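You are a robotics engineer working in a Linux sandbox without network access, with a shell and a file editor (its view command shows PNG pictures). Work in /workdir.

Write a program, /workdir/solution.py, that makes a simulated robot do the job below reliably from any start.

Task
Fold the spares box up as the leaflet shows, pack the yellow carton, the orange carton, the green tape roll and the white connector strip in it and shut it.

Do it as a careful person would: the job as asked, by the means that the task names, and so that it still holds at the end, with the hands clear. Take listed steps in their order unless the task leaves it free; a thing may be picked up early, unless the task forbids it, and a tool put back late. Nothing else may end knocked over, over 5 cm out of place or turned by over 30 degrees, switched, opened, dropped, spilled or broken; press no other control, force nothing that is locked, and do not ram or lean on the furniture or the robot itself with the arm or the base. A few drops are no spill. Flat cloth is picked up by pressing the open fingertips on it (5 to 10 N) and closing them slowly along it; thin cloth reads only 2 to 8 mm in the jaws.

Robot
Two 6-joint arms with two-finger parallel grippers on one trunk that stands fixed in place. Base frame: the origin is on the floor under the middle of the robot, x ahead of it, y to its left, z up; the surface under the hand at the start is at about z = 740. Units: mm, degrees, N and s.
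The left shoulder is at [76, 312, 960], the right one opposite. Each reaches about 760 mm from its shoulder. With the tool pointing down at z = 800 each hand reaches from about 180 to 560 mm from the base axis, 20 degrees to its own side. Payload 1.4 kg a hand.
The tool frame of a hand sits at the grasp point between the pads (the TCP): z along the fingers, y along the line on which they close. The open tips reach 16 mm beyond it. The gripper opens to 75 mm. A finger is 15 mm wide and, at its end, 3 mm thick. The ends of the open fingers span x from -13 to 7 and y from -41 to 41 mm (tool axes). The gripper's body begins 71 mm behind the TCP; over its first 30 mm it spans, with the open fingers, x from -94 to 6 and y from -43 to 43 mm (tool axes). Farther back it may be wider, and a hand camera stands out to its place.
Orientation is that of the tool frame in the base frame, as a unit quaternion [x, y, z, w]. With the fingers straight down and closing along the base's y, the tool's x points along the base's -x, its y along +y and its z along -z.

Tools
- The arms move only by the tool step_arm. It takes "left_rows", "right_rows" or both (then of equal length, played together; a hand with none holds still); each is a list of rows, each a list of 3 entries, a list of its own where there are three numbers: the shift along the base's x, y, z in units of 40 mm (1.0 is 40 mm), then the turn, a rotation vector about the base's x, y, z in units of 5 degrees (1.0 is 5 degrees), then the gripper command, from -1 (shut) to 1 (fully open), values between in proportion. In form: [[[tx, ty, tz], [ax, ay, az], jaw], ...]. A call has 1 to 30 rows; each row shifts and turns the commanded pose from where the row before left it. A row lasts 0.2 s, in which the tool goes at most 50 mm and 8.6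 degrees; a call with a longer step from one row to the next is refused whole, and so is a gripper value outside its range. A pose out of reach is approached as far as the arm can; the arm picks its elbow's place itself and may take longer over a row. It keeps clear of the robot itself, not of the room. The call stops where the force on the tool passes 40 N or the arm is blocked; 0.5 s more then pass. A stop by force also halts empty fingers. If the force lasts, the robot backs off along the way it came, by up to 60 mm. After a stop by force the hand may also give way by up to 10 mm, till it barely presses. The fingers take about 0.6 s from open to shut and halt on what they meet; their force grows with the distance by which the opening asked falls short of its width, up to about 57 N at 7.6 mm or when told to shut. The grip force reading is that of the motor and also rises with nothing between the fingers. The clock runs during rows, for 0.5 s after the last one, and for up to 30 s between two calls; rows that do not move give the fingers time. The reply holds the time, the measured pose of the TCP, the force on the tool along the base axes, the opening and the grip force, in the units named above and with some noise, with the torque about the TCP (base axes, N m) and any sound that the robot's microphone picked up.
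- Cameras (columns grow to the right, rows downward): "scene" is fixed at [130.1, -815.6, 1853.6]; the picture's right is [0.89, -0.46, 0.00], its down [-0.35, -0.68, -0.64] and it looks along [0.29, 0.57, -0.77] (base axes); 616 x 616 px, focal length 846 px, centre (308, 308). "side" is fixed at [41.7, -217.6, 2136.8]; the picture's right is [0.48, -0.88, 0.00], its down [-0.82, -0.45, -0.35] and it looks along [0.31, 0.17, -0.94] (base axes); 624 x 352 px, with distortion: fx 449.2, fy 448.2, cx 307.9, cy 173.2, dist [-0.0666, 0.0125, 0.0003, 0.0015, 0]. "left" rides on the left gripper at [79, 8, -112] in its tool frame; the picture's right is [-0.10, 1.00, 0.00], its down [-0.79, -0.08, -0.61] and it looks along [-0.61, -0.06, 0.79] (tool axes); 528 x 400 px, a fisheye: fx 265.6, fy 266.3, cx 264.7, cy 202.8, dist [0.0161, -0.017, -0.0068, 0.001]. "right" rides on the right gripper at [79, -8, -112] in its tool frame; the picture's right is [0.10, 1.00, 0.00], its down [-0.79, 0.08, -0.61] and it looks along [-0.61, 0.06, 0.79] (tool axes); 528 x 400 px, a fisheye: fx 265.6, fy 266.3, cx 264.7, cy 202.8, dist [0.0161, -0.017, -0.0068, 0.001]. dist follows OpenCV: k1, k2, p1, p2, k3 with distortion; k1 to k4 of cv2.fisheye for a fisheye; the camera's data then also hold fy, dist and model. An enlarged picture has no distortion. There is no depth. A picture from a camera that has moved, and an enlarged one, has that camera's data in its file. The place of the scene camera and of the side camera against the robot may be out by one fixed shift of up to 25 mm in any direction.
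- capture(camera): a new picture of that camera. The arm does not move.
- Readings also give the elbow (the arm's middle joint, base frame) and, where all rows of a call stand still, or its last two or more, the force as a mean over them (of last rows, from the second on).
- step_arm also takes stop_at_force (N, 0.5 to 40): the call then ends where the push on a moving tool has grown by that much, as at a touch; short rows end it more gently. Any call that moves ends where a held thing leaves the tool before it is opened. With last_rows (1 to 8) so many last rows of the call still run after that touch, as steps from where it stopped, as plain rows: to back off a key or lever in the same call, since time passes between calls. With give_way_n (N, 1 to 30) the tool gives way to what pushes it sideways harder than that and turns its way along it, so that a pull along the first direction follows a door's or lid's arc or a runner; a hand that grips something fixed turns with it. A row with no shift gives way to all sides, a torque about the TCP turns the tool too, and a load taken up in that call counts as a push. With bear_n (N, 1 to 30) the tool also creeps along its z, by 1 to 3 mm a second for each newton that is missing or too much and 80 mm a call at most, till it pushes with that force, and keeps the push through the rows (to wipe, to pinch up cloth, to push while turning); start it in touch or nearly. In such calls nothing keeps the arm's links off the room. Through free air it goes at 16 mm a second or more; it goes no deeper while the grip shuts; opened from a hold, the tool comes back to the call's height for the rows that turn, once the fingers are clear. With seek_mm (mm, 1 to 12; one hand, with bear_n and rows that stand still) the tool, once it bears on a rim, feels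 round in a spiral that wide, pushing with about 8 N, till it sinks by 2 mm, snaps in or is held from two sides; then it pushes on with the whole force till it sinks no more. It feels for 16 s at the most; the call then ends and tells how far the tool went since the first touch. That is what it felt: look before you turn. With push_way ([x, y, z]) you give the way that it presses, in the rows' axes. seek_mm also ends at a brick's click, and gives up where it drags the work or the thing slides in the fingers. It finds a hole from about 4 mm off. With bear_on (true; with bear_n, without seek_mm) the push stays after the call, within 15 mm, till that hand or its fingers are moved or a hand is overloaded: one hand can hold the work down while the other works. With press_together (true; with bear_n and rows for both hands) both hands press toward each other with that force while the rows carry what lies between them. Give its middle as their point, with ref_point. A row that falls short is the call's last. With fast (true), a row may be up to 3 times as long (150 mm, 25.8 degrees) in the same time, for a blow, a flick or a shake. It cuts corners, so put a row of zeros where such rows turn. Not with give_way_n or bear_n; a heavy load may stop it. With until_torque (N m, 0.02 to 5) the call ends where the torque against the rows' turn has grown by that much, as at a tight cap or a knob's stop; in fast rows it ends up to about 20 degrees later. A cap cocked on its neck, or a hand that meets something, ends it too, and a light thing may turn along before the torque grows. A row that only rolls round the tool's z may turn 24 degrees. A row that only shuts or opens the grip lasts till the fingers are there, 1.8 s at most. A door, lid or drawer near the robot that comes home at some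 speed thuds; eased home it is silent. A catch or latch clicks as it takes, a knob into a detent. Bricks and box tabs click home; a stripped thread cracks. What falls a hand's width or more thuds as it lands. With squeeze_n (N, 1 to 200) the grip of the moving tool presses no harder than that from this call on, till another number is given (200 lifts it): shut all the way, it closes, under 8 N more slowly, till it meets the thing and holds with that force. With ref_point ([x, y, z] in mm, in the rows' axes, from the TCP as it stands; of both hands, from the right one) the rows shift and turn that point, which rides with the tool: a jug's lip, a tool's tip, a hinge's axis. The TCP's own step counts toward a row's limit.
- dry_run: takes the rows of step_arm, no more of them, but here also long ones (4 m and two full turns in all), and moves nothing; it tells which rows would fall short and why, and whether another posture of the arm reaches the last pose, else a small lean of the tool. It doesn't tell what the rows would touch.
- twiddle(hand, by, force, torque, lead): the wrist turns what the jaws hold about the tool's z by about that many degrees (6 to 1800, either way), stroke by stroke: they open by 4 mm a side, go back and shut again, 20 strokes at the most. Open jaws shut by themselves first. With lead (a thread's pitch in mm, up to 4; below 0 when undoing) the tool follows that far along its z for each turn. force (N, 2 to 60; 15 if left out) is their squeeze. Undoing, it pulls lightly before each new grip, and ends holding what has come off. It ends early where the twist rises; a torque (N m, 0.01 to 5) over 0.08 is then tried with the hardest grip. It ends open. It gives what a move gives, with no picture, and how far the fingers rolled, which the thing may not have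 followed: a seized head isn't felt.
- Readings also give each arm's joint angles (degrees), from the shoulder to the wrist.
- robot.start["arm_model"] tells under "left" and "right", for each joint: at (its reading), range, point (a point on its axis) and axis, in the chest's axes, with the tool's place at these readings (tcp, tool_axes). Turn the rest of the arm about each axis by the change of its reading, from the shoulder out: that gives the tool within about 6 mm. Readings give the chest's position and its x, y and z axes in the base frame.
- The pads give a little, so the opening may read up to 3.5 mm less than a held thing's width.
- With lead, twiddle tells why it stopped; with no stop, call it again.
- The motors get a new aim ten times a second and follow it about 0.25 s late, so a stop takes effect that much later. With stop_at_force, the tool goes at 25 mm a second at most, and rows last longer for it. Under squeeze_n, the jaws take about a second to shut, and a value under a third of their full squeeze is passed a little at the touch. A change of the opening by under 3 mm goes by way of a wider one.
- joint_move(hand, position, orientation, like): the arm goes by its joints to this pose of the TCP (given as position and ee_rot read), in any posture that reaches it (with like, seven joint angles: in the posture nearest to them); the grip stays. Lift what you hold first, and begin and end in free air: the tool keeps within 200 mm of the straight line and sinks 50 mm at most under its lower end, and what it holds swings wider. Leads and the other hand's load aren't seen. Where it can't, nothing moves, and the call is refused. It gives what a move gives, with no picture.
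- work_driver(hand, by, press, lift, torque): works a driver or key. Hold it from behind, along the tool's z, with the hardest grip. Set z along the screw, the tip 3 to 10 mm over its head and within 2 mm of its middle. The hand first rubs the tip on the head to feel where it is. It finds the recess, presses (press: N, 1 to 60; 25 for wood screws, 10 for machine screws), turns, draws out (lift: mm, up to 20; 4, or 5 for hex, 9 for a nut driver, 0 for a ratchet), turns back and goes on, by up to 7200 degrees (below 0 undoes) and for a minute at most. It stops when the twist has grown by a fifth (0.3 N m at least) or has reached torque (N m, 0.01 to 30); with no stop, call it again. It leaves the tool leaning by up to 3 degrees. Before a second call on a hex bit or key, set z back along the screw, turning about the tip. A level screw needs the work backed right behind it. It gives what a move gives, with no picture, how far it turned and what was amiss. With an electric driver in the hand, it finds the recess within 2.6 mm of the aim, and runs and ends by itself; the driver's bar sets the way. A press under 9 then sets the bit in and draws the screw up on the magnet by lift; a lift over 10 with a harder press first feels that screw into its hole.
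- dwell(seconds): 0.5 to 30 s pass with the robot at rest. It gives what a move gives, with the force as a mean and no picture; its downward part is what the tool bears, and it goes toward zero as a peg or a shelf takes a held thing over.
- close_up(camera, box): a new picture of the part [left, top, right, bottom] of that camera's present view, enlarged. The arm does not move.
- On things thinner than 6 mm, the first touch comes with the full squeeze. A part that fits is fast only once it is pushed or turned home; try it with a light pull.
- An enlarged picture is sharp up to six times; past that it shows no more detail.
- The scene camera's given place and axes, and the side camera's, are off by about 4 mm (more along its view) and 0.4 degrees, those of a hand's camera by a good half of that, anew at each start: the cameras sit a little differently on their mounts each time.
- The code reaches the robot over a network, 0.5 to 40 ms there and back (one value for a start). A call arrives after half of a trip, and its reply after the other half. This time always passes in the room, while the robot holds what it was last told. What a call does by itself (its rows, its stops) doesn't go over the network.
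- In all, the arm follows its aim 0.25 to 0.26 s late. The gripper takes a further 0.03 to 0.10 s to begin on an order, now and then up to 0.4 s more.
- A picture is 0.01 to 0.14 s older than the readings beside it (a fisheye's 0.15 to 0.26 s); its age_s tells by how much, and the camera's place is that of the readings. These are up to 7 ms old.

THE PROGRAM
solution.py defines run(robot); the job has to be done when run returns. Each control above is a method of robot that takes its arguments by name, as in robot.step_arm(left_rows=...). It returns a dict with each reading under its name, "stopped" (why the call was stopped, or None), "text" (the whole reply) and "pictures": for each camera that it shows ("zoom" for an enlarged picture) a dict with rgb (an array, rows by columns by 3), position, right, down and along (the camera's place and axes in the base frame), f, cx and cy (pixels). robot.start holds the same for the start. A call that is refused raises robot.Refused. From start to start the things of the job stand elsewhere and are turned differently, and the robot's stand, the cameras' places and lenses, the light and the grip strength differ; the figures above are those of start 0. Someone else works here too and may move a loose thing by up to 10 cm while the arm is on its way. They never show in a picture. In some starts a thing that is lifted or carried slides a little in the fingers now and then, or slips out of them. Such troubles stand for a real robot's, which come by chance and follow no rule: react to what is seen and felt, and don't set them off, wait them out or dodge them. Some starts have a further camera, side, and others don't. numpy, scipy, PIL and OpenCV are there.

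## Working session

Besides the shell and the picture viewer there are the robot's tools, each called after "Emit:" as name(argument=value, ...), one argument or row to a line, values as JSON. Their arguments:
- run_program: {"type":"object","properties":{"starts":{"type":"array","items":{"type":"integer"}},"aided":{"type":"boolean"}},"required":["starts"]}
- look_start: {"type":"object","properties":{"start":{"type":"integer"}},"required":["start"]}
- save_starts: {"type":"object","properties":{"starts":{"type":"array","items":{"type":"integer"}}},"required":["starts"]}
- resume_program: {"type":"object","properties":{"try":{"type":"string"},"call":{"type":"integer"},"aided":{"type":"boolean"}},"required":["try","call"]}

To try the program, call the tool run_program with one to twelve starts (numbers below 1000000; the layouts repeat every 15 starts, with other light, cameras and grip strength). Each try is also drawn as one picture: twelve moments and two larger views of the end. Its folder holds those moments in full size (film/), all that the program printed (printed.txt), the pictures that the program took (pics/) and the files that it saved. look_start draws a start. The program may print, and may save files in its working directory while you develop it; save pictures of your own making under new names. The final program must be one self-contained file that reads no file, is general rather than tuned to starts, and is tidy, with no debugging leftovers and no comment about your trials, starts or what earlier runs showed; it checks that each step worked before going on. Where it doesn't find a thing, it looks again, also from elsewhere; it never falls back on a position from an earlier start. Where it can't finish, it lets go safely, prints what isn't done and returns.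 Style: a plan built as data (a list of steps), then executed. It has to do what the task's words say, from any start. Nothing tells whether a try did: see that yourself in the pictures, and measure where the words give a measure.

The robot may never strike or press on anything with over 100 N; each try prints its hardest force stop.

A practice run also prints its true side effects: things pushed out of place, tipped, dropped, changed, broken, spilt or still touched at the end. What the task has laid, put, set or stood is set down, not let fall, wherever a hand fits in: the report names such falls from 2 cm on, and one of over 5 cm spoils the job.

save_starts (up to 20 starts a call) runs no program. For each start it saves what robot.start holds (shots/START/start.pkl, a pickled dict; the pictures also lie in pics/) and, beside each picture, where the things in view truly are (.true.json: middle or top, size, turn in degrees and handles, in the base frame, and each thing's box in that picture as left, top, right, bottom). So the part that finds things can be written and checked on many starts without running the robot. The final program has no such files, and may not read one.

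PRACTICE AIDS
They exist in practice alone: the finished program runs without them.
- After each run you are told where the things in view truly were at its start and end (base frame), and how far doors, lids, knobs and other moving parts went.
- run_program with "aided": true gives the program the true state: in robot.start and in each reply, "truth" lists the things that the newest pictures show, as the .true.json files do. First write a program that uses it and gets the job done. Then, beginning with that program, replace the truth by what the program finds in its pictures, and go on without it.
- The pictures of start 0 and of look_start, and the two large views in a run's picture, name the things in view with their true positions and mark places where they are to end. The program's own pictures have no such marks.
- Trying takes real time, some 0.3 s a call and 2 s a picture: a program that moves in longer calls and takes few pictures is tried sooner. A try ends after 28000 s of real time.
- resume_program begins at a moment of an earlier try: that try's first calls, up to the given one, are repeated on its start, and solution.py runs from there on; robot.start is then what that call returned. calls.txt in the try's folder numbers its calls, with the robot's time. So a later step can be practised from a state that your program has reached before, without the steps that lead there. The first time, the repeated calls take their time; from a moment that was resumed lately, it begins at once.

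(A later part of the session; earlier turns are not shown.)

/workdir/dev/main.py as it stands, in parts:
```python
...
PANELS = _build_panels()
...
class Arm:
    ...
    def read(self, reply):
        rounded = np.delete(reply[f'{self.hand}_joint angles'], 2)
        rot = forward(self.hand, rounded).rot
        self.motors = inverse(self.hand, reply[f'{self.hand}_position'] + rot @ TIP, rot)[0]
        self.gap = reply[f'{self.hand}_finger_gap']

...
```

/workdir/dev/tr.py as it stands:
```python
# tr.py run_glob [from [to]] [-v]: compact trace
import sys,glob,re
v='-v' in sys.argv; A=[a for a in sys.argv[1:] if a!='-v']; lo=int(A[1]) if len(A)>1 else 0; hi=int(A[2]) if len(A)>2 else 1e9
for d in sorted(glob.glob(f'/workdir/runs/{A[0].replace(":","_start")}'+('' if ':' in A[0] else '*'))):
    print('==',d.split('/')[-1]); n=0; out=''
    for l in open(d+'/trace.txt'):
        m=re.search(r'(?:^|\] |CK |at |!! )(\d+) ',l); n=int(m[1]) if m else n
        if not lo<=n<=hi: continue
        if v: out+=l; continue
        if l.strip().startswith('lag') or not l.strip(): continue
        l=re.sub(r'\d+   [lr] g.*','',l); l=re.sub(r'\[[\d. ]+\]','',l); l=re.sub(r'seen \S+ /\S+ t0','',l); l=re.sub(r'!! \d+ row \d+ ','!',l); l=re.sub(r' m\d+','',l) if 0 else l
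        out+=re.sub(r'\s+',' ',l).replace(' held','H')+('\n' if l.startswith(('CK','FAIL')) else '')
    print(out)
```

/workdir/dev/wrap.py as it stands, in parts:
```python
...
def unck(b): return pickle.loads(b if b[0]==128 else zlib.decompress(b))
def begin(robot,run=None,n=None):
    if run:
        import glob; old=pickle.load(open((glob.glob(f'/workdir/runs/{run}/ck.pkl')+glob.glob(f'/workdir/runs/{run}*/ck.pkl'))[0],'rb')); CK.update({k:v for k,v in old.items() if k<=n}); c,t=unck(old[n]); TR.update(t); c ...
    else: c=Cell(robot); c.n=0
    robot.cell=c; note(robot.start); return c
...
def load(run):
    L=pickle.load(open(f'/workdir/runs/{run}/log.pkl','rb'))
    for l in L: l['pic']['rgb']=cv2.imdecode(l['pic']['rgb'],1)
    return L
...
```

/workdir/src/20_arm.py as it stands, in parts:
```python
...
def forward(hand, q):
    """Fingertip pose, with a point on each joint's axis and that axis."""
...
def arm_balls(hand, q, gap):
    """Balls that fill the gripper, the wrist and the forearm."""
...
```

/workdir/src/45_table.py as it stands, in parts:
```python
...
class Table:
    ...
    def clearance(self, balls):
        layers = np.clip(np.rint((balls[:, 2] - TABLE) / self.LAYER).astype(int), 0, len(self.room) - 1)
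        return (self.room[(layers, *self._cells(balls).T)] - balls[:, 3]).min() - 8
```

```bash
cd /workdir/dev; for d in ../runs/11[0-6]_start*; do [ -f $d/trace.txt ] || continue; echo "$(basename $d): $(grep -oE '\[[lr] [lr]lw m[0-9]+|[lr]lw[0-9]+|[lr]lw=[0-9]+/[0-9?]+' $d/trace.txt | tr '\n' ' ' | sed -E 's/\[([lr]) ([lr])lw m/\n   \1>\2 m/g' | awk '{mx=0; s=""; for(i=3;i<=NF;i++){ if($i ~ /=/) s=s" "$i; else {v=substr($i,4)+0; if(v>mx)mx=v}}; if(NF>1) printf "%s %s pk%d%s |", $1,$2,mx,s}' | sed -E 's/[lr]lw=//g')"; done
```

```text
113_start1: 
113_start11: 
113_start12: l>l m78 pk30 12/13 |l>l m305 pk70 40/40 |l>l m356 pk111 66/66 |l>l m453 pk67 63/? |l>l m453 pk169 104/? |l>r m166 pk62 30/34 |l>r m255 pk107 58/62 |l>r m465 pk61 56/57 |l>r m465 pk157 92/? |
113_start3: r>l m168 pk62 30/32 |r>l m416 pk136 80/81 |r>l m465 pk172 103/? |r>r m120 pk44 20/21 |r>r m359 pk90 52/52 |r>r m465 pk172 105/? |
113_start6: l>r m166 pk62 33/34 |l>r m455 pk144 86/86 |l>l m94 pk36 15/16 |l>l m361 pk113 67/66 |l>l m465 pk144 86/? |
113_start7: r>l m76 pk31 12/13 |r>l m305 pk93 48/50 |r>l m443 pk172 103/103 |r>r m166 pk62 33/32 |r>r m265 pk111 58/60 |l>r m443 pk158 92/? |
113_start8: r>l m76 pk29 12/12 |r>l m305 pk10 9/10 |r>l m102 pk43 18/21 |r>l m310 pk93 50/52 |r>l m443 pk0 50/? |r>l m443 pk0 50/? |r>l m443 pk172 103/103 |r>r m166 pk15 18/14 |r>r m220 pk17 |
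113_start9: 
115_start1: r>r m168 pk62 29/32 |r>r m255 pk110 58/60 |r>r m402 pk171 103/102 |r>l m120 pk44 21/22 |r>l m184 pk68 40/39 |r>l m407 pk134 79/80 |r>l m454 pk172 102/103 |
115_start11: 
115_start13: r>l m168 pk62 30/32 |r>l m426 pk142 83/84 |r>l m468 pk172 102/? |r>r m118 pk44 21/22 |r>r m359 pk114 67/67 |r>r m426 pk161 96/? |
115_start4: 
115_start6: l>r m166 pk62 32/34 |l>r m263 pk112 65/65 |l>r m426 pk153 91/? |l>l m76 pk29 13/12 |l>l m305 pk91 53/52 |l>l m414 pk154 91/? |
115_start8: r>l m76 pk30 12/13 |r>l m310 pk90 47/48 |r>l m404 pk65 58/58 |r>l m404 pk162 95/96 |r>r m166 pk27 24/23 |r>r m239 pk71 58/61 |r>r m402 pk160 95/96 |
115_start9: 
116_start30: l>r m166 pk0 5/0 |l>r m181 pk61 31/32 |l>r m424 pk143 84/85 |l>r m468 pk172 102/? |l>l m94 pk37 16/17 |l>l m141 pk56 30/30 |l>l m426 pk141 84/84 |
116_start32: r>l m76 pk30 11/12 |r>l m110 pk44 21/22 |r>l m301 pk76 42/43 |r>l m355 pk113 67/67 |l>l m412 pk133 79/? |l>l m454 pk172 106/? |r>r m166 pk60 31/33 |r>r m258 pk108 61/63 |l>r m424 pk153 89/? |
116_start33: r>l m168 pk62 32/33 |r>l m425 pk143 84/85 |r>r m120 pk44 21/22 |r>r m360 pk93 54/54 |r>r m426 pk161 96/? |
116_start34: r>l m168 pk62 31/32 |r>l m435 pk140 84/84 |r>l m468 pk172 102/? |r>r m96 pk35 16/16 |r>r m363 pk26 19/18 |r>r m368 pk28 18/20 |r>r m307 pk92 51/51 |r>r m414 pk127 76/? |r>r m456 pk165 101/? |
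116_start39: r>l m94 pk37 16/17 |r>l m368 pk113 67/66 |r>l m404 pk165 99/98 |r>r m166 pk61 29/31 |r>r m253 pk110 57/59 |r>r m390 pk168 99/101 |
116_start41: r>l m96 pk36 13/16 |r>l m363 pk114 65/65 |r>l m404 pk165 98/98 |r>r m168 pk17 3/6 |r>r m174 pk69 33/36 |r>r m267 pk111 58/60 |r>r m402 pk153 89/90 |
```

```bash
cd /workdir; cat src/50_motion*
```

```text
# ---------------------------------------------------------------- moving the arms

# A true fingertip pose with the jaws' gap, the force to press with, and the point at which
# that force acts, from the middle of the fingertips in the tool's axes.
Pose = namedtuple('Pose', 'tip rot gap force lever', defaults=(np.zeros(3), np.zeros(3)))
Row = namedtuple('Row', 'entries aim gap number')
AIM_LOW, AIM_HIGH = JOINT_LOW + (0.5, 0.5, 16, 0.5, 0.5, 0.5), JOINT_HIGH - 0.5
LEAST_JAW_STEP = 3.05
FULL = {'squeeze_n': 200}


def between(first, second, part):
    rot = turn(rotvec(second.rot @ first.rot.T) * part) @ first.rot
    return Pose(*(a + (b - a) * part for a, b in zip(first, second)))._replace(rot=rot)


def placed(pose, place):
    """A pose of the box frame in the base frame."""
    rot = rz(place[2])
    return Pose(rot @ pose.tip + (place[0], place[1], TABLE), rot @ pose.rot, pose.gap,
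                rot @ pose.force, pose.lever)


def drawn_back(pose, distance):
    """The pose moved back along the fingers."""
    return pose._replace(tip=pose.tip - distance * pose.rot[:, 2])


def pose_balls(hand, pose):
    return arm_balls(hand, inverse(hand, pose.tip, pose.rot)[0], pose.gap)


def bearing(hand, point):
    """Direction in which a point lies from the arm's first joint."""
    return atan(point[1] - 300 * SIDE[hand], point[0] - 60)


def raised(hand, pose, height):
    """The pose at least so high over the table, leaning out as far as the arm needs."""
    tip = np.array([*pose.tip[:2], max(pose.tip[2], TABLE + height)])
    axis = rz(bearing(hand, tip))[:, 1]
    for lean in sorted(range(-60, 41, 4), key=abs):
        rot = turn(axis * lean) @ pose.rot
        q, margin = inverse(hand, tip, rot)
        if margin > 5 and shelf_clearance(arm_balls(hand, q, pose.gap)) > 8:
            return Pose(tip, rot, pose.gap)
    raise Failed(f'the {hand} hand cannot rise over {tip.round()}')


class Arm:
    """Drives one soft arm along true poses, making up for its errors and its friction."""

    def __init__(self, cell, hand, reply):
        self.cell, self.hand = cell, hand
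        self.way = np.zeros(6)
        self.read(reply)
        self.restart(self.gap)

    def read(self, reply):
        rounded = np.delete(reply[f'{self.hand}_joint angles'], 2)
        rot = forward(self.hand, rounded).rot
        self.motors = inverse(self.hand, reply[f'{self.hand}_position'] + rot @ TIP, rot)[0]
        self.gap = reply[f'{self.hand}_finger_gap']

    def restart(self, gap):
        """After a stop the robot aims at the pose that it has got to."""
        self.aim, self.last_turn = self.motors.copy(), self.motors.copy()
        self.trim, self.asked_gap = np.zeros(6), gap
        self.goal = self.pose()._replace(gap=gap)

    def resume(self):
        """A stop of the other hand ends this hand's push too, so take it up again."""
        goal = self.goal
        self.restart(self.asked_gap)
        if goal.force.any():
            self.move(goal)

    def joints(self):
        chain = forward(self.hand, self.motors)
        return self.motors + self.cell.belief.joint_error(self.hand, chain, self.way)

    def pose(self):
        return Pose(*forward(self.hand, self.joints())[:2], self.gap)

    def balls(self):
        return arm_balls(self.hand, self.joints(), self.gap)

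    def _aim_for(self, pose):
        """Motor aim that brings the hand to the pose, coming from the pose before."""
        q, margin = inverse(self.hand, pose.tip, pose.rot)
        if margin < -1:
            raise Failed(f'{pose.tip.round()} is out of the {self.hand} hand\'s reach')
        chain, error = forward(self.hand, q), self.cell.belief.joint_error
        step = q - error(self.hand, chain, 0) - self.last_turn
        step[abs(step) < 0.12] = 0
        self.trim *= np.exp(-abs(step) / 3) * (step * self.way >= 0)
        self.way = np.where(step != 0, np.sign(step), self.way)
        self.last_turn += step
        load = joint_torques(chain, pose.tip + pose.rot @ pose.lever, pose.force)
        return (q - error(self.hand, chain, self.way) + self.way * JOINT_FRICTION + self.trim
                + load / JOINT_STIFFNESS)

    def _rows(self, aims):
        """Rows that lead through (motor aim, gap) pairs, each with where it leaves the arm."""
        before, asked = self.aim, self.asked_gap
        for number, (aim, gap) in enumerate(aims + aims[-1:]):
            aim = np.clip(aim, AIM_LOW, AIM_HIGH)
            if abs(gap - asked) > LEAST_JAW_STEP or gap in (0, JAW_OPEN):
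                asked = gap
            start, end = forward(self.hand, before), forward(self.hand, aim)
            count = 1 + int(max(length(end.tip - start.tip) / 44,
                                length(rotvec(end.rot @ start.rot.T)) / 8))
            for q in np.linspace(before, aim, count + 1)[1:]:
                end = forward(self.hand, q)
                shift = end.tip - start.tip - (end.rot - start.rot) @ TIP
                entries = [(shift / 40).tolist(), (rotvec(end.rot @ start.rot.T) / 5).tolist(),
                           float(np.clip(2 * asked / JAW_OPEN - 1, -1, 1))]
                yield Row(entries, q, asked, min(number, len(aims) - 1))
                start = end
            before = aim

    def _play(self, aims, options):
        """Send (motor aim, gap) pairs to the robot. Gives how many were done before any stop."""
        rows = list(self._rows(aims))
        while rows:
            sent = [row.entries for row in rows[:30]]
            reply = self.cell.call('step_arm', **{f'{self.hand}_rows': sent}, **options)
            cut = (re.search(r'row (\d+)', reply['stopped'] or '')
                   or re.search(r'as the arm can: row (\d+)', reply['text']))
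            count = min(int(cut[1]), len(sent)) if cut else len(sent)
            _, self.aim, self.asked_gap, done = rows[count - 1]
            if reply['stopped']:
                self.restart(self.asked_gap)
                self.cell.arms[OTHER[self.hand]].resume()
                return done
            rows = rows[count:]
        return len(aims)

    def _steps(self, poses, speed, spin):
        """The way from the present goal through the poses, one pose for each row."""
        steps = []
        for start, pose in zip((self.goal, *poses), poses):
            seconds = max(length(pose.tip - start.tip) / speed,
                          length(rotvec(pose.rot @ start.rot.T)) / spin,
                          length(pose.force - start.force) / 25)
            count = max(1, math.ceil(seconds / 0.2 - 1e-6))
            steps += [between(start, pose, i / count) for i in range(1, count)] + [pose]
        return steps

    def move(self, *poses, speed=120, spin=30, jolts=0, **options):
        """Go through the poses on straight lines, going on after so many stops at most.

        The robot takes a wrist that bends far within one call for a blocked arm, so the load
        is raised over several calls. Gives False if the robot stopped short of the last pose.
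        """
        while poses and jolts >= 0:
            poses = self._steps(poses, speed, spin)
            bends = [np.cross(pose.force, pose.rot[:, 2]) for pose in (self.goal, *poses)]
            count = next((i for i in range(1, len(poses)) if length(bends[i + 1] - bends[0]) > 5),
                         len(poses))
            aims = [(self._aim_for(pose), pose.gap) for pose in poses[:count]]
            self.goal = poses[count - 1]
            done = self._play(aims, options)
            jolts -= done < count
            poses = poses[done:]
        return not poses

    def work(self, *poses, **options):
        """Move in touch with something, where a short jolt may stop the robot."""
        if not self.move(*poses, jolts=5, **options):
            raise Failed(f'the {self.hand} hand met too much force')

    def shortfall(self):
        """The force that would bring the point that presses onto its goal."""
        chain = forward(self.hand, self.joints())
        point, goal = (p.tip + p.rot @ self.goal.lever for p in (chain, self.goal))
        levers = np.cross(chain.axes, point - chain.points)
        return np.linalg.solve(levers.T / JOINT_STIFFNESS @ levers * RAD / 1000, goal - point)

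    def drive(self, *poses, most, **options):
        """Go through the poses one by one, adding the force that it takes to keep to them."""
        added = self.goal.force - poses[0].force
        for pose in poses:
            self.work(pose._replace(force=pose.force + added), **options)
            added = added + 0.7 * self.shortfall()
            added *= min(1, most / (length(added) + 1e-9))

    def settle(self, tolerance=1.2):
        """Creep onto the goal in free air."""
        for _ in range(3):
            if length(self.pose().tip - self.goal.tip) < tolerance:
                return
            miss = inverse(self.hand, self.goal.tip, self.goal.rot)[0] - self.joints()
            miss[abs(miss) < (0.08, 0.08, 0.1, 0.15, 0.2, 0.5)] = 0
            aim, way = self.aim, self.way
            self._aim_for(self.goal)
            self.way = np.where(miss != 0, np.sign(miss), way)
            self.trim = np.zeros(6)
            plain = self._aim_for(self.goal)
            self.trim = np.where(self.way == way, aim + miss - plain, -0.15 * self.way * JOINT_FRICTION)
            self._play([(plain + self.trim, self.goal.gap)] * 2, {})

    def route(self, pose, height):
        """Poses that lead over everything on the table to the given one."""
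        ends = [raised(self.hand, end, height) for end in (self.goal, pose)]
        root = np.array([60, 300 * SIDE[self.hand], TABLE + height + 150])
        need = min(5, *(self.cell.room_for(self.hand, end) - 3 for end in ends))
        for detour in ([], [end._replace(tip=0.7 * end.tip + 0.3 * root) for end in ends], [self.rest_pose()]):
            with contextlib.suppress(Failed):
                stops = [raised(self.hand, stop, height) for stop in (ends[0], *detour, ends[1])]
                joints = [inverse(self.hand, stop.tip, stop.rot)[0] for stop in stops]
                path = [raised(self.hand, Pose(*forward(self.hand, q)[:2], pose.gap), height)
                        for first, second in zip(joints, joints[1:])
                        for q in np.linspace(first, second, 2 + int(abs(second - first).max() / 6))[1:]]
                if all(self.cell.room_for(self.hand, step) >= need for step in path):
                    return [ends[0], *path, pose]
        raise Failed(f'no clear way for the {self.hand} hand')

    def travel(self, pose, height=0):
        path = self.route(pose, max(height, self.cell.safe_height()))
        if not self.move(*path, speed=200, spin=38):
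            raise Failed(f'the {self.hand} hand was stopped on its way')
        true_aim = self.motors + self.way * JOINT_FRICTION
        if abs(true_aim - self.aim).max() > 2:
            self.aim = true_aim
            self.move(pose)

    def visit(self, pose, height, on_the_way=0):
        """Go to a pose at that height to look from there. False if there is no room or no way."""
        try:
            pose = raised(self.hand, pose, height)
            self.route(pose, max(on_the_way, self.cell.safe_height()))
        except Failed:
            return False
        if roomy := self.cell.room_for(self.hand, pose) > 5:
            self.travel(pose, on_the_way)
        return roomy

    def rest_pose(self):
        return Pose(np.array([300.0, 340 * SIDE[self.hand], 950]), DOWN, self.goal.gap)

    def park(self):
        if length(self.goal.tip - self.rest_pose().tip) > 5:
            self.travel(self.rest_pose())

    def withdraw(self):
        """End any push, open the jaws a little and back away."""
        loose = self.pose()._replace(gap=min(self.gap + 20, JAW_OPEN))
        with contextlib.suppress(Failed):
            self.move(loose, loose, drawn_back(loose, 50), speed=60, jolts=3, **FULL)
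        self.park()
```

```bash
cd /workdir/dev; export OMP_NUM_THREADS=1 OPENBLAS_NUM_THREADS=1; cat > hist.py <<'EOF'
# hist.py run names... : true angles over the calls, when they change
import sys,pickle,glob,re
for d in sorted(sum((glob.glob('/workdir/runs/'+r.replace(':','_start')+('' if ':' in r else '*')) for r in sys.argv[1].split(',')),[])):
    try: L=pickle.load(open(d+'/log.pkl','rb'))
    except Exception: continue
    ck={int(b):int(a) for a,b in re.findall(r'CK (\d+) step (\d+)',open(d+'/trace.txt').read())} if glob.glob(d+'/trace.txt') else {}
    lo=ck.get(int(sys.argv[2]),0 if not ck else 1e9); print(d.split('/')[-1],{k:v for k,v in ck.items() if v>=lo})
    for s in sys.argv[3:]:
        last=None; out=[]
        for l in L:
            for n,t in l['truth'].items():
                if ''.join(w[0] for w in n.split())==s and 'now' in t and l['n']>=lo-1 and (last is None or abs(t['now']-last)>=.9): last=t['now']; out.append('%d:%.0f'%(l['n'],last))
        out and print('  ',s,*out)
EOF
python3 hist.py 115,116 7 llw rlw ls rs
```

```text
115_start1 {7: 467, 8: 503, 9: 760, 10: 794, 11: 851, 12: 852}
   llw 467:103 794:102
   rlw 467:102
   ls 467:90 557:92 794:89
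   rs 467:90 797:91
115_start11 {}
115_start13 {7: 496, 8: 528, 9: 629, 10: 680, 11: 739, 12: 740}
   llw 501:103
   rlw 501:96 739:95
   ls 496:89 683:91
   rs 496:90
115_start4 {}
115_start6 {7: 426, 8: 456, 9: 568, 10: 604, 11: 662, 12: 663}
   llw 431:91 662:90
   rlw 431:91 662:90
   ls 426:89
   rs 426:89
115_start8 {7: 504, 8: 538, 9: 692, 10: 730, 11: 788, 12: 789}
   llw 504:96 788:95
   rlw 504:96 788:95
   ls 504:90
   rs 504:89
115_start9 {}
116_start30 {7: 472, 8: 503, 9: 610, 10: 647}
   llw 472:84 647:82 721:82 868:80
   rlw 472:103
   ls 472:90
   rs 472:90
116_start32 {7: 485, 8: 519, 9: 639, 10: 674, 11: 734, 12: 735}
   llw 490:103 734:102
   rlw 490:92 734:90
   ls 485:91
   rs 485:89
116_start33 {7: 440, 8: 471, 9: 543, 10: 572, 11: 635, 12: 636}
   llw 445:85 615:87
   rlw 445:96 572:93
   ls 440:89
   rs 440:90 580:91
116_start34 {7: 650, 8: 682, 9: 823, 10: 852, 11: 919, 12: 920}
   llw 655:103
   rlw 655:99 852:97
   ls 650:89 777:90
   rs 650:89 861:90
116_start39 {7: 436, 8: 471, 9: 614, 10: 657, 11: 713, 12: 714}
   llw 436:98 657:96
   rlw 436:101
   ls 436:89
   rs 436:89
116_start41 {7: 560, 8: 591, 9: 703, 10: 740, 11: 797, 12: 798}
   llw 560:98 797:97
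   rlw 560:90
   ls 560:90
   rs 560:90
```

```bash
cd /workdir/dev; export OMP_NUM_THREADS=1 OPENBLAS_NUM_THREADS=1; python3 hist.py 115,116 6 wt iw | grep -v '{}' | cut -c1-150 | sed 's/{.*//' | tr '\n' ' ' | sed 's/11[56]_/\n&/g'; echo; python3 tr.py 116:33 290 365 -v | cut -c1-420 | tail -12;  python3 tr.py 116:39 300 365 -v | cut -c1-420 | grep -B1 -A6 'fw m'
```

```text
115_start1     wt 342:93 794:91    iw 342:86 794:88 
115_start13     wt 387:90    iw 387:90 
115_start6     wt 308:91    iw 308:88 
115_start8     wt 354:91    iw 354:88 
116_start30     wt 342:93    iw 342:86 
116_start32     wt 328:89    iw 328:90 
116_start33     wt 349:86 572:83 615:82    iw 349:93 575:96 635:97 
116_start34     wt 495:89 855:88 899:89    iw 495:90 855:92 919:91 
116_start39     wt 321:88    iw 321:91 
116_start41     wt 420:93    iw 420:86 
[l slide 360,41,181 m16] 292   l g44/0N(2,-2,-1) | g2/52N(1,-1,-2) | g44/0N(0,2,0)
   NOFIT 294 [ 12.5 206.5]
   NOFIT 294 [ 34.  183.6]
294 seen 361,40,181 /362,42,-179 t0 l=0/? [238.4 279.9]
[l iw m40 held] 316   l g2/52N(3,-9,0) fw66 wt-0 iw16 | g2/52N(2,5,3)F-1,1,-3 fw75 wt9 iw18 | g2/52N(2,1,-1)F-2,-1,-4 fw56 wt50 iw26 | g40/0N(0,0,-4) fw50 wt27 iw26
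318 seen 360,41,182 /362,42,-178 t0 fw=52/50 wt=38/27 iw=12/26 [228.4 281.2]
CK 318 step 5
[l fw m0 held]    !! 343  ['heard: click, click']
347   l g32/2N(-2,1,3)F-1,-1,-3 fw87 wt58 iw77 lfe89 rfe89 rs86 | g37/1N(-5,5,-1) fw88 wt58 iw94 lfe89 rfe89 rs87 | g14/38N(-5,-2,2) fw90 wt62 iw118 lfe90 rfe90 rs88 | g9/34N(-1,1,0) fw90 wt61 iw119 lfe90 rfe90 rs88 | g9/11N(-8,-1,-2) fw90 wt69 iw111 lfe90 rfe90 rs88 | g14/2N(-4,1,-1) fw89 wt86 iw93 lfe90 rfe90 rs89 | g41/0N(0,1,2) fw89 wt86 iw93 lfe90 rfe90 rs89
349 seen 365,43,181 /368,43,-180 t0 fw=97/89 wt=89/86 iw=102/93 lfe=90/90 rfe=86/90 ls=89/? rs=90/? [156.5 192.9]
CK 349 step 6

== 116_start39
[r fw m0 held]    !! 313  ['heard: click, click']
319   r g34/0N(-2,-1,0)F0,-2,-1 fw87 wt73 iw69 lfe89 rfe89 ls88 | g34/2N(0,4,-2) fw90 wt85 iw68 lfe92 rfe92 ls89 | g14/38N(-2,-5,4) fw90 wt71 iw109 lfe90 rfe90 ls89 | g9/16N(-3,1,1) fw90 wt73 iw107 lfe90 rfe90 ls88 | g10/11N(10,0,1) fw90 wt81 iw99 lfe90 rfe90 ls89 | g14/2N(7,2,1) fw90 wt88 iw91 lfe90 rfe90 ls89 | g40/0N(4,0,4) fw89 wt88 iw91 lfe90 rfe90 ls89
321 seen 394,-306,-19 /383,-309,-20 t0 fw=91/89 wt=88/88 iw=102/91 lfe=89/90 rfe=89/90 ls=89/? rs=89/? [170.  203.6]
CK 321 step 6
[r llw m94] 340   r g44/0N(0,1,0) llw2 | g40/14N(1,4,1) llw4 | g40/13N(5,4,-1) llw10 | g40/15N(5,4,-1) llw17 | g37/13N(5,5,-1) llw26 | g36/15N(7,5,-2) llw37 | g54/0N(3,0,3) llw17
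342 seen 400,-306,-20 /385,-311,-21 t0 llw=16/17 [112.2 136.4]
[r llw m368] 352   r g2/44N(6,5,6) llw37 | g2/44N(10,4,1) llw113 | g40/0N(2,1,1) llw66
```

```bash
cd /workdir; cat src/75_pack*
```

```text
# ---------------------------------------------------------------- carrying the spares

# The hand's turn against the spare, its lean about the line of the jaws, and how far short of the
# spare's middle it grips.
Grip = namedtuple('Grip', 'hand name turn lean short')
SQUEEZE = {'squeeze_n': 25}


def grip_width(grip):
    return SPARES[grip.name].size[grip.turn % 180 != 90]


def grip_pose(grip, place, play, above=0):
    """The hand round a spare at the place, with so much play between them."""
    rot = rz(place[2] + grip.turn)
    tip = np.array([*place[:2], TABLE + 3.5 + 8 * sin(grip.lean) + above]) - grip.short * rot[:, 0]
    return Pose(tip, rot @ ry(-grip.lean) @ DOWN, np.clip(grip_width(grip) + play, 0, JAW_OPEN))


def sighting_pose(grip, place):
    """A pose near the grip from which the camera sees the whole spare."""
    pose = grip_pose(grip, place, JAW_OPEN)
    return pose._replace(tip=pose.tip - pose.rot @ (25, 0, 60))


def open_grips(cell, name, box, need=1):
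    """The grips that a hand can take on a loose spare with the box at a place, each after its merit."""
    place, frames, round_ = cell.loose[name], panel_frames(box, cell.belief.angles), SPARES[name].round
    for hand, angle, lean, short in itertools.product(SIDE, range(0, 360, 30 if round_ else 90),
                                                      (0, 12, 24, 34, 41, 46), (0, 16)):
        grip = Grip(hand, name, angle, lean, short)
        if cell.letdowns[grip] < 3 and (not short or lean > 40 and angle % 180 == 0 and not round_):
            sweep = cell.sweep(hand, [grip_pose(grip, place, 20), sighting_pose(grip, place)], frames, [name], need)
            if sweep and cell.can_leave(hand, sighting_pose(grip, place)):
                yield min(sweep[0], 15) - (lean + grip_width(grip) + short) / 4 - 8 * cell.letdowns[grip], grip


def places_in_box(cell, name):
    """Free places for a spare, clear of where the wings and the flap go in, each after its merit."""
    for place in itertools.product((-48, -36, -18, 0, 18, 36, 48), (-38, -28, -18, 6, 34, 46), range(0, 360, 30)):
        rim = spare_rim(name, place)
        across = abs(rim[:, 0]).max()
        room = min([12] + [clearance(spare_balls(name, place), spare_balls(*other)) for other in cell.packed.items()])
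        if across < 76 and abs(rim[:, 1] - 7).max() < 63 and room > 4:
            yield (abs(place[0]) + abs(place[1] - 7) - np.ptp(rim[:, 1]) / 3 + 3 * (room - max(across, 67)),
                   np.array(place))


def places_on_table(cell, name, worth, gain=-math.inf):
    """Free places on the table that are worth so much more than the spare's, each after its merit."""
    others = {other: place for other, place in cell.loose.items() if other != name}
    now = cell.loose[name][:2]
    for x, y in itertools.product(range(280, 631, 35), range(-210, 421, 35)):
        ball = np.array([[x, y, TABLE + 5, 35]])
        room = min(cell.room_round(ball, others), panel_clearance(cell.belief.frames(), ball).min(),
                   cell.table.margin(ball) - 20, 45)
        if room > 15 and length(now - (x, y)) > 30 and worth(x, y) > worth(*now) + gain:
            for angle in range(0, 360, 30):
                yield room / 2 + worth(x, y) / 3, np.array([x, y, angle])


def places_between_hands(cell, name):
    return places_on_table(cell, name, lambda x, y: -math.hypot(x - 60, abs(y) + 300))


def remoteness(x, y):
    """How far a place is from where the two hands work best together."""
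    return math.hypot(x - 380, max(y - 50, 0))


def places_aside(cell, name):
    return places_on_table(cell, name, remoteness, 40)


def best_carry(cell, names, places_for):
    """The best grip and goal for one of these loose spares, or None."""
    into_box = places_for is places_in_box
    box, frames, options = cell.belief.place * into_box, cell.belief.frames(), []
    for name in names:
        goals = list(places_for(cell, name))
        options += [(merit + worth, grip, goal) for merit, grip in open_grips(cell, name, cell.belief.place)
                    for worth, goal in goals if grip.lean < 40 or places_for is places_between_hands]
    for _, grip, goal in sorted(options, key=lambda option: -option[0]):
        poses = (placed(grip_pose(grip, goal, 14, above - TABLE), box) for above in (CARD, 70))
        sweep = cell.sweep(grip.hand, poses, frames, [grip.name], 6)
        others = {name: place for name, place in cell.spares(cell.belief.place).items() if name != grip.name}
        if sweep and cell.room_round(sweep[1], others) > 1:
            return grip, goal, into_box
    return None


def holds(arm, grip):
    """Whether the jaws are as wide as the spare, which may also lie on its side."""
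    return any(abs(arm.gap - width) < 6 for width in SPARES[grip.name].size if width <= grip_width(grip))


def pick_up(cell, grip):
    """Take a spare. False if it lies elsewhere by now or does not come into the grip."""
    arm, place = cell.arms[grip.hand], cell.loose[grip.name]
    cell.arms[OTHER[grip.hand]].park()
    arm.travel(sighting_pose(grip, place))
    view, entry = cell.picture(grip.hand), arm.goal
    cell.belief.aim(view)
    cell.note_spares([view])
    if not cell.note_spare(grip.name, [view], 1):
        cell.forget_spare(grip.name)
        return False
    shift = cell.loose[grip.name] - place
    shift[2] = 0 if SPARES[grip.name].round else wrap(2 * shift[2]) / 2
    if length(shift) > 20:
        return False
    place = place + shift
    arm.work(drawn_back(grip_pose(grip, place, 20), 26))
    arm.settle()
    arm.work(grip_pose(grip, place, 20), speed=40)
    arm.work(*[grip_pose(grip, place, -JAW_OPEN)] * 5, **SQUEEZE)
    cell.handled.add(grip.name)
    cell.forget_spare(grip.name)
    taken = holds(arm, grip)
    pose = arm.goal if taken else grip_pose(grip, place, 20)
    arm.move(pose, drawn_back(pose, 40), entry._replace(gap=pose.gap), speed=60)
    return taken and holds(arm, grip)


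def set_down(cell, grip, goal, into_box):
    """Carry the held spare to a place in the box or on the table. False if it is lost on the way."""
    arm = cell.arms[grip.hand]

    def at(play, above):
        return placed(grip_pose(grip, goal, play, above + CARD * into_box - TABLE), cell.belief.place * into_box)

    arm.travel(at(-JAW_OPEN, 67))
    if into_box:
        cell.belief.expect_place(cell.belief.place, 8)
        if not cell.look(grip.hand):
            raise Failed('the box is not under the hand')
    arm.work(at(-JAW_OPEN, 26), speed=60)
    arm.settle()
    arm.work(at(-JAW_OPEN, -2), speed=30)
    arrived = holds(arm, grip)
    arm.work(*[at(14, -1)] * 3, at(14, 67), speed=60)
    return arrived


def views_round(cell, hand, place):
    """Pictures of a place from three sides."""
    point = np.array([*place[:2], TABLE])
    for roll in (0, 80, -80):
        rot = rz(bearing(hand, point) + roll) @ DOWN
        if cell.arms[hand].visit(Pose(point - 45 * rot[:, 0], rot, JAW_OPEN), cell.safe_height()):
            yield cell.picture(hand)


def find_missing(cell, views):
    """Take pictures for as long as a spare is not accounted for."""
    while cell.missing() and (view := next(views, None)):
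        cell.belief.update(view)
        cell.note_spares([view])


def search_table(cell):
    find_missing(cell, (view for hand in SIDE for view in cell.overview(hand)))
    cell.account_for_spares()


def carry(cell, grip, goal, into_box):
    """Try to take a spare to its goal, and see where it lies after that."""
    place, arrived = cell.loose[grip.name], False
    cell.letdowns[grip] += 1
    if pick_up(cell, grip):
        try:
            arrived = set_down(cell, grip, goal, into_box)
        except Failed:
            if holds(cell.arms[grip.hand], grip):
                set_down(cell, grip, place, False)
                raise
        cell.letdowns[grip] -= arrived
        place = cell.belief.place if into_box else goal
    find_missing(cell, views_round(cell, grip.hand, place))
    if arrived and grip.name in cell.missing():
        (cell.packed if into_box else cell.loose)[grip.name] = goal
    search_table(cell)


def put_aside(cell):
    """Make room for the box by moving the spare that is most in the way."""
    cell.park()
    for name in sorted(cell.loose, key=lambda name: remoteness(*cell.loose[name][:2])):
        if move := best_carry(cell, [name], places_aside):
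            return carry(cell, *move)
    raise Failed('there is no place for the box from which the step can be done')
```

```bash
cd /workdir/dev; python3 tr.py 116:41 20 150 -v | cut -c1-300 | head -30; python3 tr.py 116:34 682 823 -v | cut -c1-260 | head -40
```

```text
== 116_start41
26 survey 436,-385,-20 /438,-382,-20 t0 l=0/? [ 80.  123.4]
{'y': '373,69,176', 'o': '442,-15,33', 'g': '521,85,199', 'w': '614,37,2'}
CK 26 step 0
[r rs m163] 43   r g51/0N(-1,-1,-1) rs0 | g45/12N(-5,-1,0) rs3 | g45/12N(-9,-1,-3) rs7 | g45/11N(-10,-1,-3) rs15 | g45/11N(-12,-1,-5) rs25 | g44/12N(-11,-1,-9) rs60 | g62/0N(4,1,2) rs30
45 seen 440,-387,-20 /440,-385,-20 t0 rs=29/30 [170.  181.4]
[r rs m250] 61   r g45/0N(-1,0,1) rs39 | g32/5N(-10,-1,2) rs56 | g31/5N(-13,-1,-1) rs61 | g31/1N(-14,-1,-3) rs69 | g30/0N(-16,-1,-5) rs79 | g29/0N(-13,1,-11) rs111 | g62/0N(4,0,3) rs61
63 seen 442,-390,-19 /444,-387,-20 t0 rs=58/61 [144.  165.6]
[r rs m446 held] 78   r g0/0N(-6,-5,-2) rs143 | g0/0N(-2,-1,-3) rs85
80 seen 430,-387,-23 /428,-386,-23 t0 rs=85/85 [157.5 179.7]
[r ls m120] 100   r g51/0N(-7,-2,-1) ls1 | g45/10N(-4,-3,1) ls4 | g45/10N(-2,-3,-1) ls8 | g45/10N(0,-3,-1) ls15 | g45/16N(2,-2,-1) ls25 | g44/13N(3,-2,-2) ls44 | g62/0N(-1,-2,0) ls21
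102 seen 433,-391,-23 /434,-388,-23 t0 ls=21/21 [221.5 237.3]
[r ls m356] 113   r g0/45N(0,1,2) ls10 | g0/44N(6,3,-13) ls10 | g41/0N(1,-1,3) ls10
117 seen 471,-391,-15 /469,-389,-15 t0 ls=10/10 [216.5 259.9]
[r ls m361] 127   r g0/43N(3,-3,4) ls10 | g0/43N(6,-4,-14) ls10 | g40/0N(1,0,2) ls10
131 seen 466,-392,-16 /468,-389,-15 t0 ls=12/10 [183.5 203.7]
[r ls m360] 140   r g0/44N(2,1,3) ls10 | g0/44N(6,3,-14) ls10 | g40/0N(-1,-3,2) ls10
144 seen 473,-390,-14 /470,-388,-15 t0 ls=11/10 [198.5 258.3]

== 116_start34
682 seen 514,48,188 /528,41,-173 t0 lf=59/60 [281.5 306.9]
CK 682 step 8
[l pick yello t270 l0 s0] 692 True gap 51.4 0,0,0 / 511,206,43 z809 t0 -> box 36,-38,180 700 475,80,369 / 486,75,9 z752 t0 
[l pick orang t0 l24 s0] 712 True gap 28.9 0,0,0 / 366,339,-91 z814 t0 -> box -36,-28,180 720 540,80,370 / 556,74,-171 z752 t0 
[l pick green t240 l0 s0]    !! 724 row 4 (left): force 40 N  
      lag l 1,11,-9,12,1,1 mm -52,8,-69 q 9,73,27,69,89,110 g67/67
   !! 725 row 2 (left): force 40 N  
      lag l 0,9,-10,10,2,-2 mm -29,14,-44 q 9,72,30,68,89,109 g67/67
   !! 726 row 3 (left): force 40 N  
      lag l 1,10,-12,12,2,-2 mm -37,4,-44 q 9,73,30,69,89,110 g67/67
   !! 727 row 3 (left): force 40 N  
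      lag l 1,9,-11,10,2,-2 mm -30,3,-33 q 9,75,29,71,89,109 g67/67
   !! 728 row 3 (left): force 40 N  
      lag l 1,9,-11,11,2,-2 mm -31,3,-34 q 9,75,29,70,89,109 g67/67
   !! 729 row 3 (left): force 40 N  
      lag l 1,9,-12,11,2,-2 mm -30,3,-34 q 9,74,30,70,89,109 g67/67

FAILED at 729 the left hand met too much force
736 seen 513,53,188 /527,42,-173 t0 lf=59/? [242.2 276.4]
[l pick green t0 l34 s0] 739 False gap 75.0 0,0,0 / 608,174,12 z749 t0    NOFIT 744 [ 1.  19.8]
[l pick green t30 l34 s0] 753 False gap 67.0 0,0,0 / 614,165,8 z749 t0    NOFIT 758 [12.  16.4]
[l pick green t300 l34 s0] 761 False gap 74.9 0,0,0 / 614,165,8 z749 t0    NOFIT 766 [ 9.  21.4]
[l pick green t180 l24 s0] 775 True gap 48.1 0,0,0 / 614,165,9 z809 t1 -> box 36,46,270 783 475,-6,461 / 485,-13,-92 z752 t0 
[l slide 462,15,190 m16] 791   l g44/0N(1,0,-1) | g2/51N(-4,1,-1) | g44/0N(-2,1,-4)
793 seen 466,19,192 /480,12,-169 t0 l=0/? [234.4 259.5]
[l pick white t270 l34 s0] 795 False gap 74.8 623,64,85 / 636,53,81 z748 t0 [r slide 445,18,192 m20] 801   r g44/0N(5,-3,-2) | g2/51N(-1,0,-4) | g44/0N(1,-2,-1)
803 seen 452,17,191 /463,8,-169 t0 l=0/? [139.8 182.6]
[l pick white t270 l34 s0] 813 True gap 59.4 0,0,0 / 625,50,81 z812 t0 -> box -18,34,240 821 475,-13,432 / 490,-25,69 z751 t0 
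CK 823 step 9
```

```bash
cd /workdir/dev; export OMP_NUM_THREADS=1 OPENBLAS_NUM_THREADS=1; sed -n 719,731p ../runs/116_start34/calls.txt | cut -c1-200; ls ../runs/116_start34/v07[2-7]*; python3 - <<'EOF'
from wrap import *
ch=forward('left',np.array([9,73,27,69,89,110.])); print(ch.tip,ch.rot.round(2),ch.points.round())
CKs=pickle.load(open('../runs/116_start34/ck.pkl','rb')); c,T=unck(CKs[682]); print(c.loose)
for n,t in T.items():
    if n not in PANELS: print(n,t.get('centre'),t.get('size'),t.get('yaw'))
b=arm_balls('left',np.array([9,73,27,69,89,110.]),67); print(c.table.clearance(b))
EOF
cat ../src/45_table.py ../src/20_arm.py
```

```text
719 1704.0 s step_arm
720 1706.8 s step_arm
721 1711.7 s step_arm
722 1713.0 s step_arm
723 1713.0 s capture
724 1714.8 s step_arm
725 1715.6 s step_arm
726 1716.7 s step_arm
727 1717.8 s step_arm
728 1718.8 s step_arm
729 1719.8 s step_arm
730 1725.6 s step_arm
731 1726.5 s step_arm
../runs/116_start34/v0736_l.jpg
../runs/116_start34/v0741_l.jpg
../runs/116_start34/v0744_l.jpg
../runs/116_start34/v0756_l.jpg
../runs/116_start34/v0758_l.jpg
../runs/116_start34/v0763_l.jpg
../runs/116_start34/v0766_l.jpg
../runs/116_start34/v0777_l.jpg
[633.5 164.1 805.7] [[ 0.2 -1.   0.2]
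 [-1.  -0.2 -0.1]
 [ 0.1 -0.2 -1. ]] [[  60.  300.  960.]
 [  80.  297.  960.]
 [ 329.  257. 1037.]
 [ 578.  218. 1054.]
 [ 592.  216.  981.]
 [ 592.  216.  981.]]
{'green tape roll': array([584.2, 181. , 185.7]), 'yellow carton': array([480.9, 232.1,  43.1]), 'orange carton': array([347. , 345.3,  90.7]), 'white connector strip': array([615.9,  64.7,  61.2])}
spares box [528.0, 41.0, 741.0] [173.0, 163.0, 3.0] -173.0
yellow carton [491.0, 222.0, 749.0] [52.0, 34.0, 19.0] 39.0
inside None [146.0, 126.0] -173.0
orange carton [367.0, 344.0, 749.0] [58.0, 30.0, 18.0] -91.0
green tape roll [603.0, 177.0, 749.0] [47.0, 47.0, 19.0] 12.0
white connector strip [636.0, 53.0, 748.0] [60.0, 20.0, 17.0] 81.0
brass thumb nut [405.0, 515.0, 747.0] [20.0, 20.0, 14.0] -90.0
ring burr [405.0, 590.0, 752.0] [48.0, 39.0, 25.0] -90.0
rusty burr [405.0, 425.0, 755.0] [27.0, 27.0, 30.0] -90.0
coffee grinder [545.0, 515.0, 808.0] [115.0, 150.0, 136.0] -90.0
new burr [450.0, 355.0, 755.0] [27.0, 27.0, 30.0] -90.0
scrap tray [590.0, 350.0, 751.0] [130.0, 100.0, 22.0] -90.0
box leaflet [835.0, -63.0, 873.0] [420.0, 193.0, 265.0] -93.0
59.0


# ---------------------------------------------------------------- the table and the spares

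CELL = 5
GRID = np.stack(np.meshgrid(np.arange(150, 901, CELL), np.arange(-750, 651, CELL), TABLE,
                            indexing='ij'), -1)[:, :, 0]

# The colour tests take the tones of a View; glare makes a colour lighter and paler.
Spare = namedtuple('Spare', 'size round coloured')
SPARES = {
    'yellow carton': Spare((52, 34, 19), False, lambda warm, blue, light:
                           (abs(warm - 0.33) < 0.19) & (blue - 0.5 * light.clip(0) < -0.5)),
    'orange carton': Spare((58, 30, 18), False, lambda warm, blue, light:
                           (abs(warm + 0.55 * light.clip(-0.1) - 0.92) < 0.26) & (blue < 0.5 * light)
                           & (3 * warm + blue > 0.9) & ((warm > 0.55) | (blue > -0.06))),
    'green tape roll': Spare((47, 47, 19), True, lambda warm, blue, light:
                             (warm < 0.05) & (blue < -0.05) & (warm + blue - 0.3 * light.clip(0) < -0.27)),
    'white connector strip': Spare((60, 20, 17), False, lambda warm, blue, light:
                                   (abs(warm - 0.21) < 0.1) & (abs(blue - 0.08) < 0.12) & (light > -0.45))}


def spare_rim(name, place, inset=0):
    """Points round the foot of a spare that lies at the place."""
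    spare, angles = SPARES[name], np.arange(16) * np.pi / 8
    rim = np.c_[np.cos(angles), np.sin(angles), 0 * angles]
    if not spare.round:
        rim /= abs(rim).max(1)[:, None]
    return at_place(rim * (np.divide(spare.size, 2) - inset), place) + TABLE * UP


def spare_balls(name, place):
    radius = SPARES[name].size[2] / 2
    return np.c_[spare_rim(name, place, radius) + radius * UP, [radius] * 16]


def _overlap(view, blob, name, place):
    """How well the outline of a blob agrees with that of a spare at the place, from 0 to 1."""
    rim = spare_rim(name, place)
    hull = cv2.convexHull(view.project(np.vstack([rim, rim + SPARES[name].size[2] * UP])).astype('f4'))
    common = cv2.intersectConvexConvex(hull, blob)[0]
    return common / (cv2.contourArea(hull) + cv2.contourArea(blob) - common)


def _patches(view, name):
    """Outlines of the spare's colour, and of whatever lies on the mat and has much of that colour."""
    small = np.ones((3, 3), 'u1')
    mask = SPARES[name].coloured(view.warm, view.blue, view.light) & (view.light > -1) & (view.clear > 0)
    mask = cv2.morphologyEx(mask.astype('u1'), cv2.MORPH_OPEN, small)
    parts, _ = ndimage.label(ndimage.binary_erosion(~view.mat, small))
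    share = np.bincount(parts.ravel(), mask.ravel()) / np.bincount(parts.ravel()).clip(1)
    closed = cv2.morphologyEx(mask, cv2.MORPH_CLOSE, small, iterations=2)
    for image in (mask, closed, (share > 0.2)[parts].astype('u1')):
        yield from cv2.findContours(image, cv2.RETR_EXTERNAL, cv2.CHAIN_APPROX_SIMPLE)[0]


def find_spare(view, name):
    """Each place at which the picture shows the spare, after how well it is seen there."""
    spare = SPARES[name]
    cells = view.project(GRID + spare.size[2] / 2 * UP)
    for contour in _patches(view, name):
        hull = cv2.convexHull(contour)
        if cv2.contourArea(hull) < 120:
            continue
        filled = cv2.fillPoly(np.zeros(view.mat.shape, 'u1'), [hull], 1)
        covered = GRID[view.sample(filled, cells) > 0.5, :2].astype('f4')
        if (not 0.5 < len(covered) * CELL ** 2 / spare.size[0] / spare.size[1] < 3
                or filled[2:-2, 2:-2].sum() < filled.sum()):
            continue
        round_it = cv2.dilate(filled, np.ones((13, 13), 'u1')) > cv2.dilate(filled, np.ones((5, 5), 'u1'))
        ground = (view.mat | view.card)[round_it].mean()
        if ground < 0.3 or view.clear[round_it].mean() < 0.85:
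            continue
        middle, sides, angle = cv2.minAreaRect(covered)
        blob = cv2.convexHull((hull + [(-0.5, 0), (0.5, 0), (0, -0.5), (0, 0.5)]).reshape(-1, 2).astype('f4'))
        start = np.array([*middle, angle + 90 * (sides[1] > sides[0])])
        fit = optimize.minimize(lambda place: -_overlap(view, blob, name, place), start, method='Nelder-Mead',
                                options={'initial_simplex': start + np.eye(4, 3) * (4, 4, 15),
                                         'xatol': 0.2, 'fatol': 0.002})
        if -fit.fun > 0.7:
            yield (-fit.fun - 0.7) * math.sqrt(cv2.contourArea(blob)) * min(1, ground / 0.3 - 1), fit.x


class Table:
    """Where the table ends, and what stands on it apart from the things of the job."""

    LAYER = 10

    def __init__(self, views, rims):
        mats = [ndimage.binary_opening(view.mat, iterations=2).astype('f4') for view in views]
        free = np.array([sum(view.sample(mat, view.project(GRID + height * UP)) for view, mat in zip(views, mats))
                         > 0.5 for height in range(0, 301, self.LAYER)])
        own = np.zeros(GRID.shape[:2], 'u1')
        for rim in rims:
            cv2.fillPoly(own, [self._cells(rim)[:, ::-1].copy()], 1)
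        parts, _ = ndimage.label(ndimage.binary_opening(free[0], iterations=2) | ndimage.binary_dilation(own))
        mat = free[0] & np.isin(parts, parts[own > 0])
        top = cv2.fillPoly(np.zeros_like(own), [cv2.convexHull(cv2.findNonZero(mat.astype('u1')))], 1)
        self.depth = CELL * (ndimage.distance_transform_edt(top) - ndimage.distance_transform_edt(1 - top) - 2)
        unknown = (self.depth >= 15) & ~ndimage.binary_dilation(own, iterations=3)
        free[0] = ~ndimage.binary_opening(unknown & ~free[0])
        free = np.logical_or.accumulate(free)
        free[:4] &= ~(unknown & self._small_things(views))
        self.room = ndimage.distance_transform_edt(free, (self.LAYER, CELL, CELL)).clip(0, 255).astype('u1')

    @staticmethod
    def _small_things(views):
        """Small islands in the smooth mat, since shiny things take on its colour."""
        covered, disc = True, cv2.getStructuringElement(cv2.MORPH_ELLIPSE, (21, 21))
        for view in views:
            smooth = cv2.morphologyEx(view.light, cv2.MORPH_GRADIENT, np.ones((3, 3), 'u1')) < 0.17
            bare = cv2.morphologyEx(cv2.medianBlur((view.mat & smooth).astype('u1'), 3), cv2.MORPH_OPEN, disc)
            covered &= view.sample(bare, view.project(GRID + 8 * UP)) < 0.5
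        parts, _ = ndimage.label(ndimage.binary_opening(covered))
        return np.bincount(parts.ravel())[parts] < 100

    @staticmethod
    def _cells(points):
        cells = np.rint((points[:, :2] - GRID[0, 0, :2]) / CELL).astype('i4')
        return np.clip(cells, 0, np.array(GRID.shape[:2], 'i4') - 1)

    def margin(self, points):
        """How far the points are inside the table's edge at least."""
        return self.depth[tuple(self._cells(points).T)].min(initial=999)

    def clearance(self, balls):
        layers = np.clip(np.rint((balls[:, 2] - TABLE) / self.LAYER).astype(int), 0, len(self.room) - 1)
        return (self.room[(layers, *self._cells(balls).T)] - balls[:, 3]).min() - 8
# ---------------------------------------------------------------- arm model

SIDE = {'left': 1, 'right': -1}
OTHER = {'left': 'right', 'right': 'left'}
JOINT_LOW = np.array([-148.0, -88, 2, -88, 2, -118])
JOINT_HIGH = np.array([173.0, 118, 175, 88, 178, 118])
JOINT_FRICTION = np.array([0.4, 1.5, 0.95, 1.1, 1.05, 1.0])  # as lag behind the aim
JOINT_STIFFNESS = np.array([80.0, 80, 80, 10, 10, 10]) * RAD  # N m per degree
TIP = np.array([0.0, 0.0, 16.0])  # the fingertips in the tool frame
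PALM = np.array([-94.0, 0.0, -87.0])  # the far edge of the gripper's body, from the fingertips
WRIST_TO_TIP = np.array([44.0, 0.0, 182.3])
UPPER_ARM, FOREARM = 264.0, 252.24
JAW_OPEN = 75.0

Chain = namedtuple('Chain', 'tip rot points axes wrist')


def forward(hand, q):
    """Fingertip pose, with a point on each joint's axis and that axis."""
    s = SIDE[hand]
    root = np.array([60.0, 300 * s, 960])
    swing = rz(-s * q[0])
    shoulder = root + 20 * swing[:, 0]
    elbow = shoulder + swing @ ry(q[1]) @ [0, 0, UPPER_ARM]
    pitch = elbow + swing @ ry(q[1] + q[2] - 90) @ [245, 0, 60]
    wrist = swing @ ry(q[1] + q[2] + q[3] - 180)
    centre = pitch - 74 * wrist[:, 2]
    rot = wrist @ rx(s * (q[4] - 90)) @ rz(s * q[5]) @ DOWN
    points = np.array([root, shoulder, elbow, pitch, centre, centre])
    axes = np.array([-s * UP, *[swing[:, 1]] * 3, s * wrist[:, 0], -s * rot[:, 2]])
    return Chain(centre + rot @ WRIST_TO_TIP, rot, points, axes, wrist)


def inverse(hand, tip, rot):
    """Joint angles for a fingertip pose, and their least distance from any limit."""
    s = SIDE[hand]
    x, y, z = tip - rot @ WRIST_TO_TIP - (60, 300 * s, 960)
    azimuth = atan(y, x)
    m = rz(-azimuth) @ rot @ DOWN
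    pitch = atan(m[0, 2], m[2, 2])
    lean = atan(-m[1, 2], math.hypot(m[1, 0], m[1, 1]))
    out = math.hypot(x, y) - 20 + 74 * sin(pitch)
    z += 74 * cos(pitch)
    bend = (out * out + z * z - UPPER_ARM ** 2 - FOREARM ** 2) / (2 * UPPER_ARM * FOREARM)
    bend = math.acos(min(1.0, max(-1.0, bend))) / RAD
    q2 = atan(out, z) - atan(FOREARM * sin(bend), UPPER_ARM + FOREARM * cos(bend))
    q3 = bend + 13.76
    q = np.array([-s * azimuth, q2, q3, pitch - q2 - q3 + 180, 90 + s * lean,
                  s * atan(m[1, 0], m[1, 1])])
    stretch = UPPER_ARM + FOREARM - math.hypot(out, z)
    return q, min(stretch / 2, (q - JOINT_LOW).min(), (JOINT_HIGH - q).min())


def joint_torques(chain, point, force):
    """Torque (N m) about each joint of a force that acts at a point of the hand."""
    return (np.cross(point - chain.points, force) * chain.axes).sum(1) / 1000


def _row_of_balls(start, end, radius, count):
    return [[*p, radius] for p in np.linspace(start, end, count)]


FINGER_BALLS = np.array(_row_of_balls((1, 2, -6), (1, 12, -78), 6, 5)
                        + _row_of_balls((-8, 2, -6), (-86, 12, -78), 6, 7))
HAND_BALLS = np.array(
    [[x, y, -96, 13] for x in (-82, -57, -31, -6) for y in (-31, 0, 31)]
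    + _row_of_balls((-44, 0, -125), (-44, 0, -200), 31, 4)
    + _row_of_balls((0, 0, -140), (60, 0, -140), 9, 3) + [[88, 0, -139, 26]])
WRIST_BALLS = np.array([[65, 0, 0, 46], [25, 0, 50, 44], [0, 0, 74, 44]], float)


def hand_balls(tip, rot, gap):
    """Balls (x, y, z, radius) that fill the gripper and its camera."""
    finger = FINGER_BALLS + (0, gap / 2, 0, 0)
    balls = np.vstack([finger, finger * (1, -1, 1, 1), HAND_BALLS])
    balls[:, :3] = balls[:, :3] @ rot.T + tip
    return balls


def arm_balls(hand, q, gap):
    """Balls that fill the gripper, the wrist and the forearm."""
    chain = forward(hand, q)
    wrist = WRIST_BALLS.copy()
    wrist[:, :3] = wrist[:, :3] @ chain.wrist.T + chain.points[4]
    return np.vstack([hand_balls(chain.tip, chain.rot, gap), wrist,
                      _row_of_balls(chain.points[3], chain.points[2], 40, 6)])


def clearance(first, second):
    return (cdist(first[:, :3], second[:, :3]) - first[:, 3:] - second[:, 3]).min()


def shelf_clearance(balls):
    """Distance from the shelf on which the arms stand."""
    ahead = np.maximum(balls[:, 0] - 172, 0)
    above = np.maximum(abs(balls[:, 2] - 845) - 30, 0)
    return (np.hypot(ahead, above) - balls[:, 3]).min()
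```

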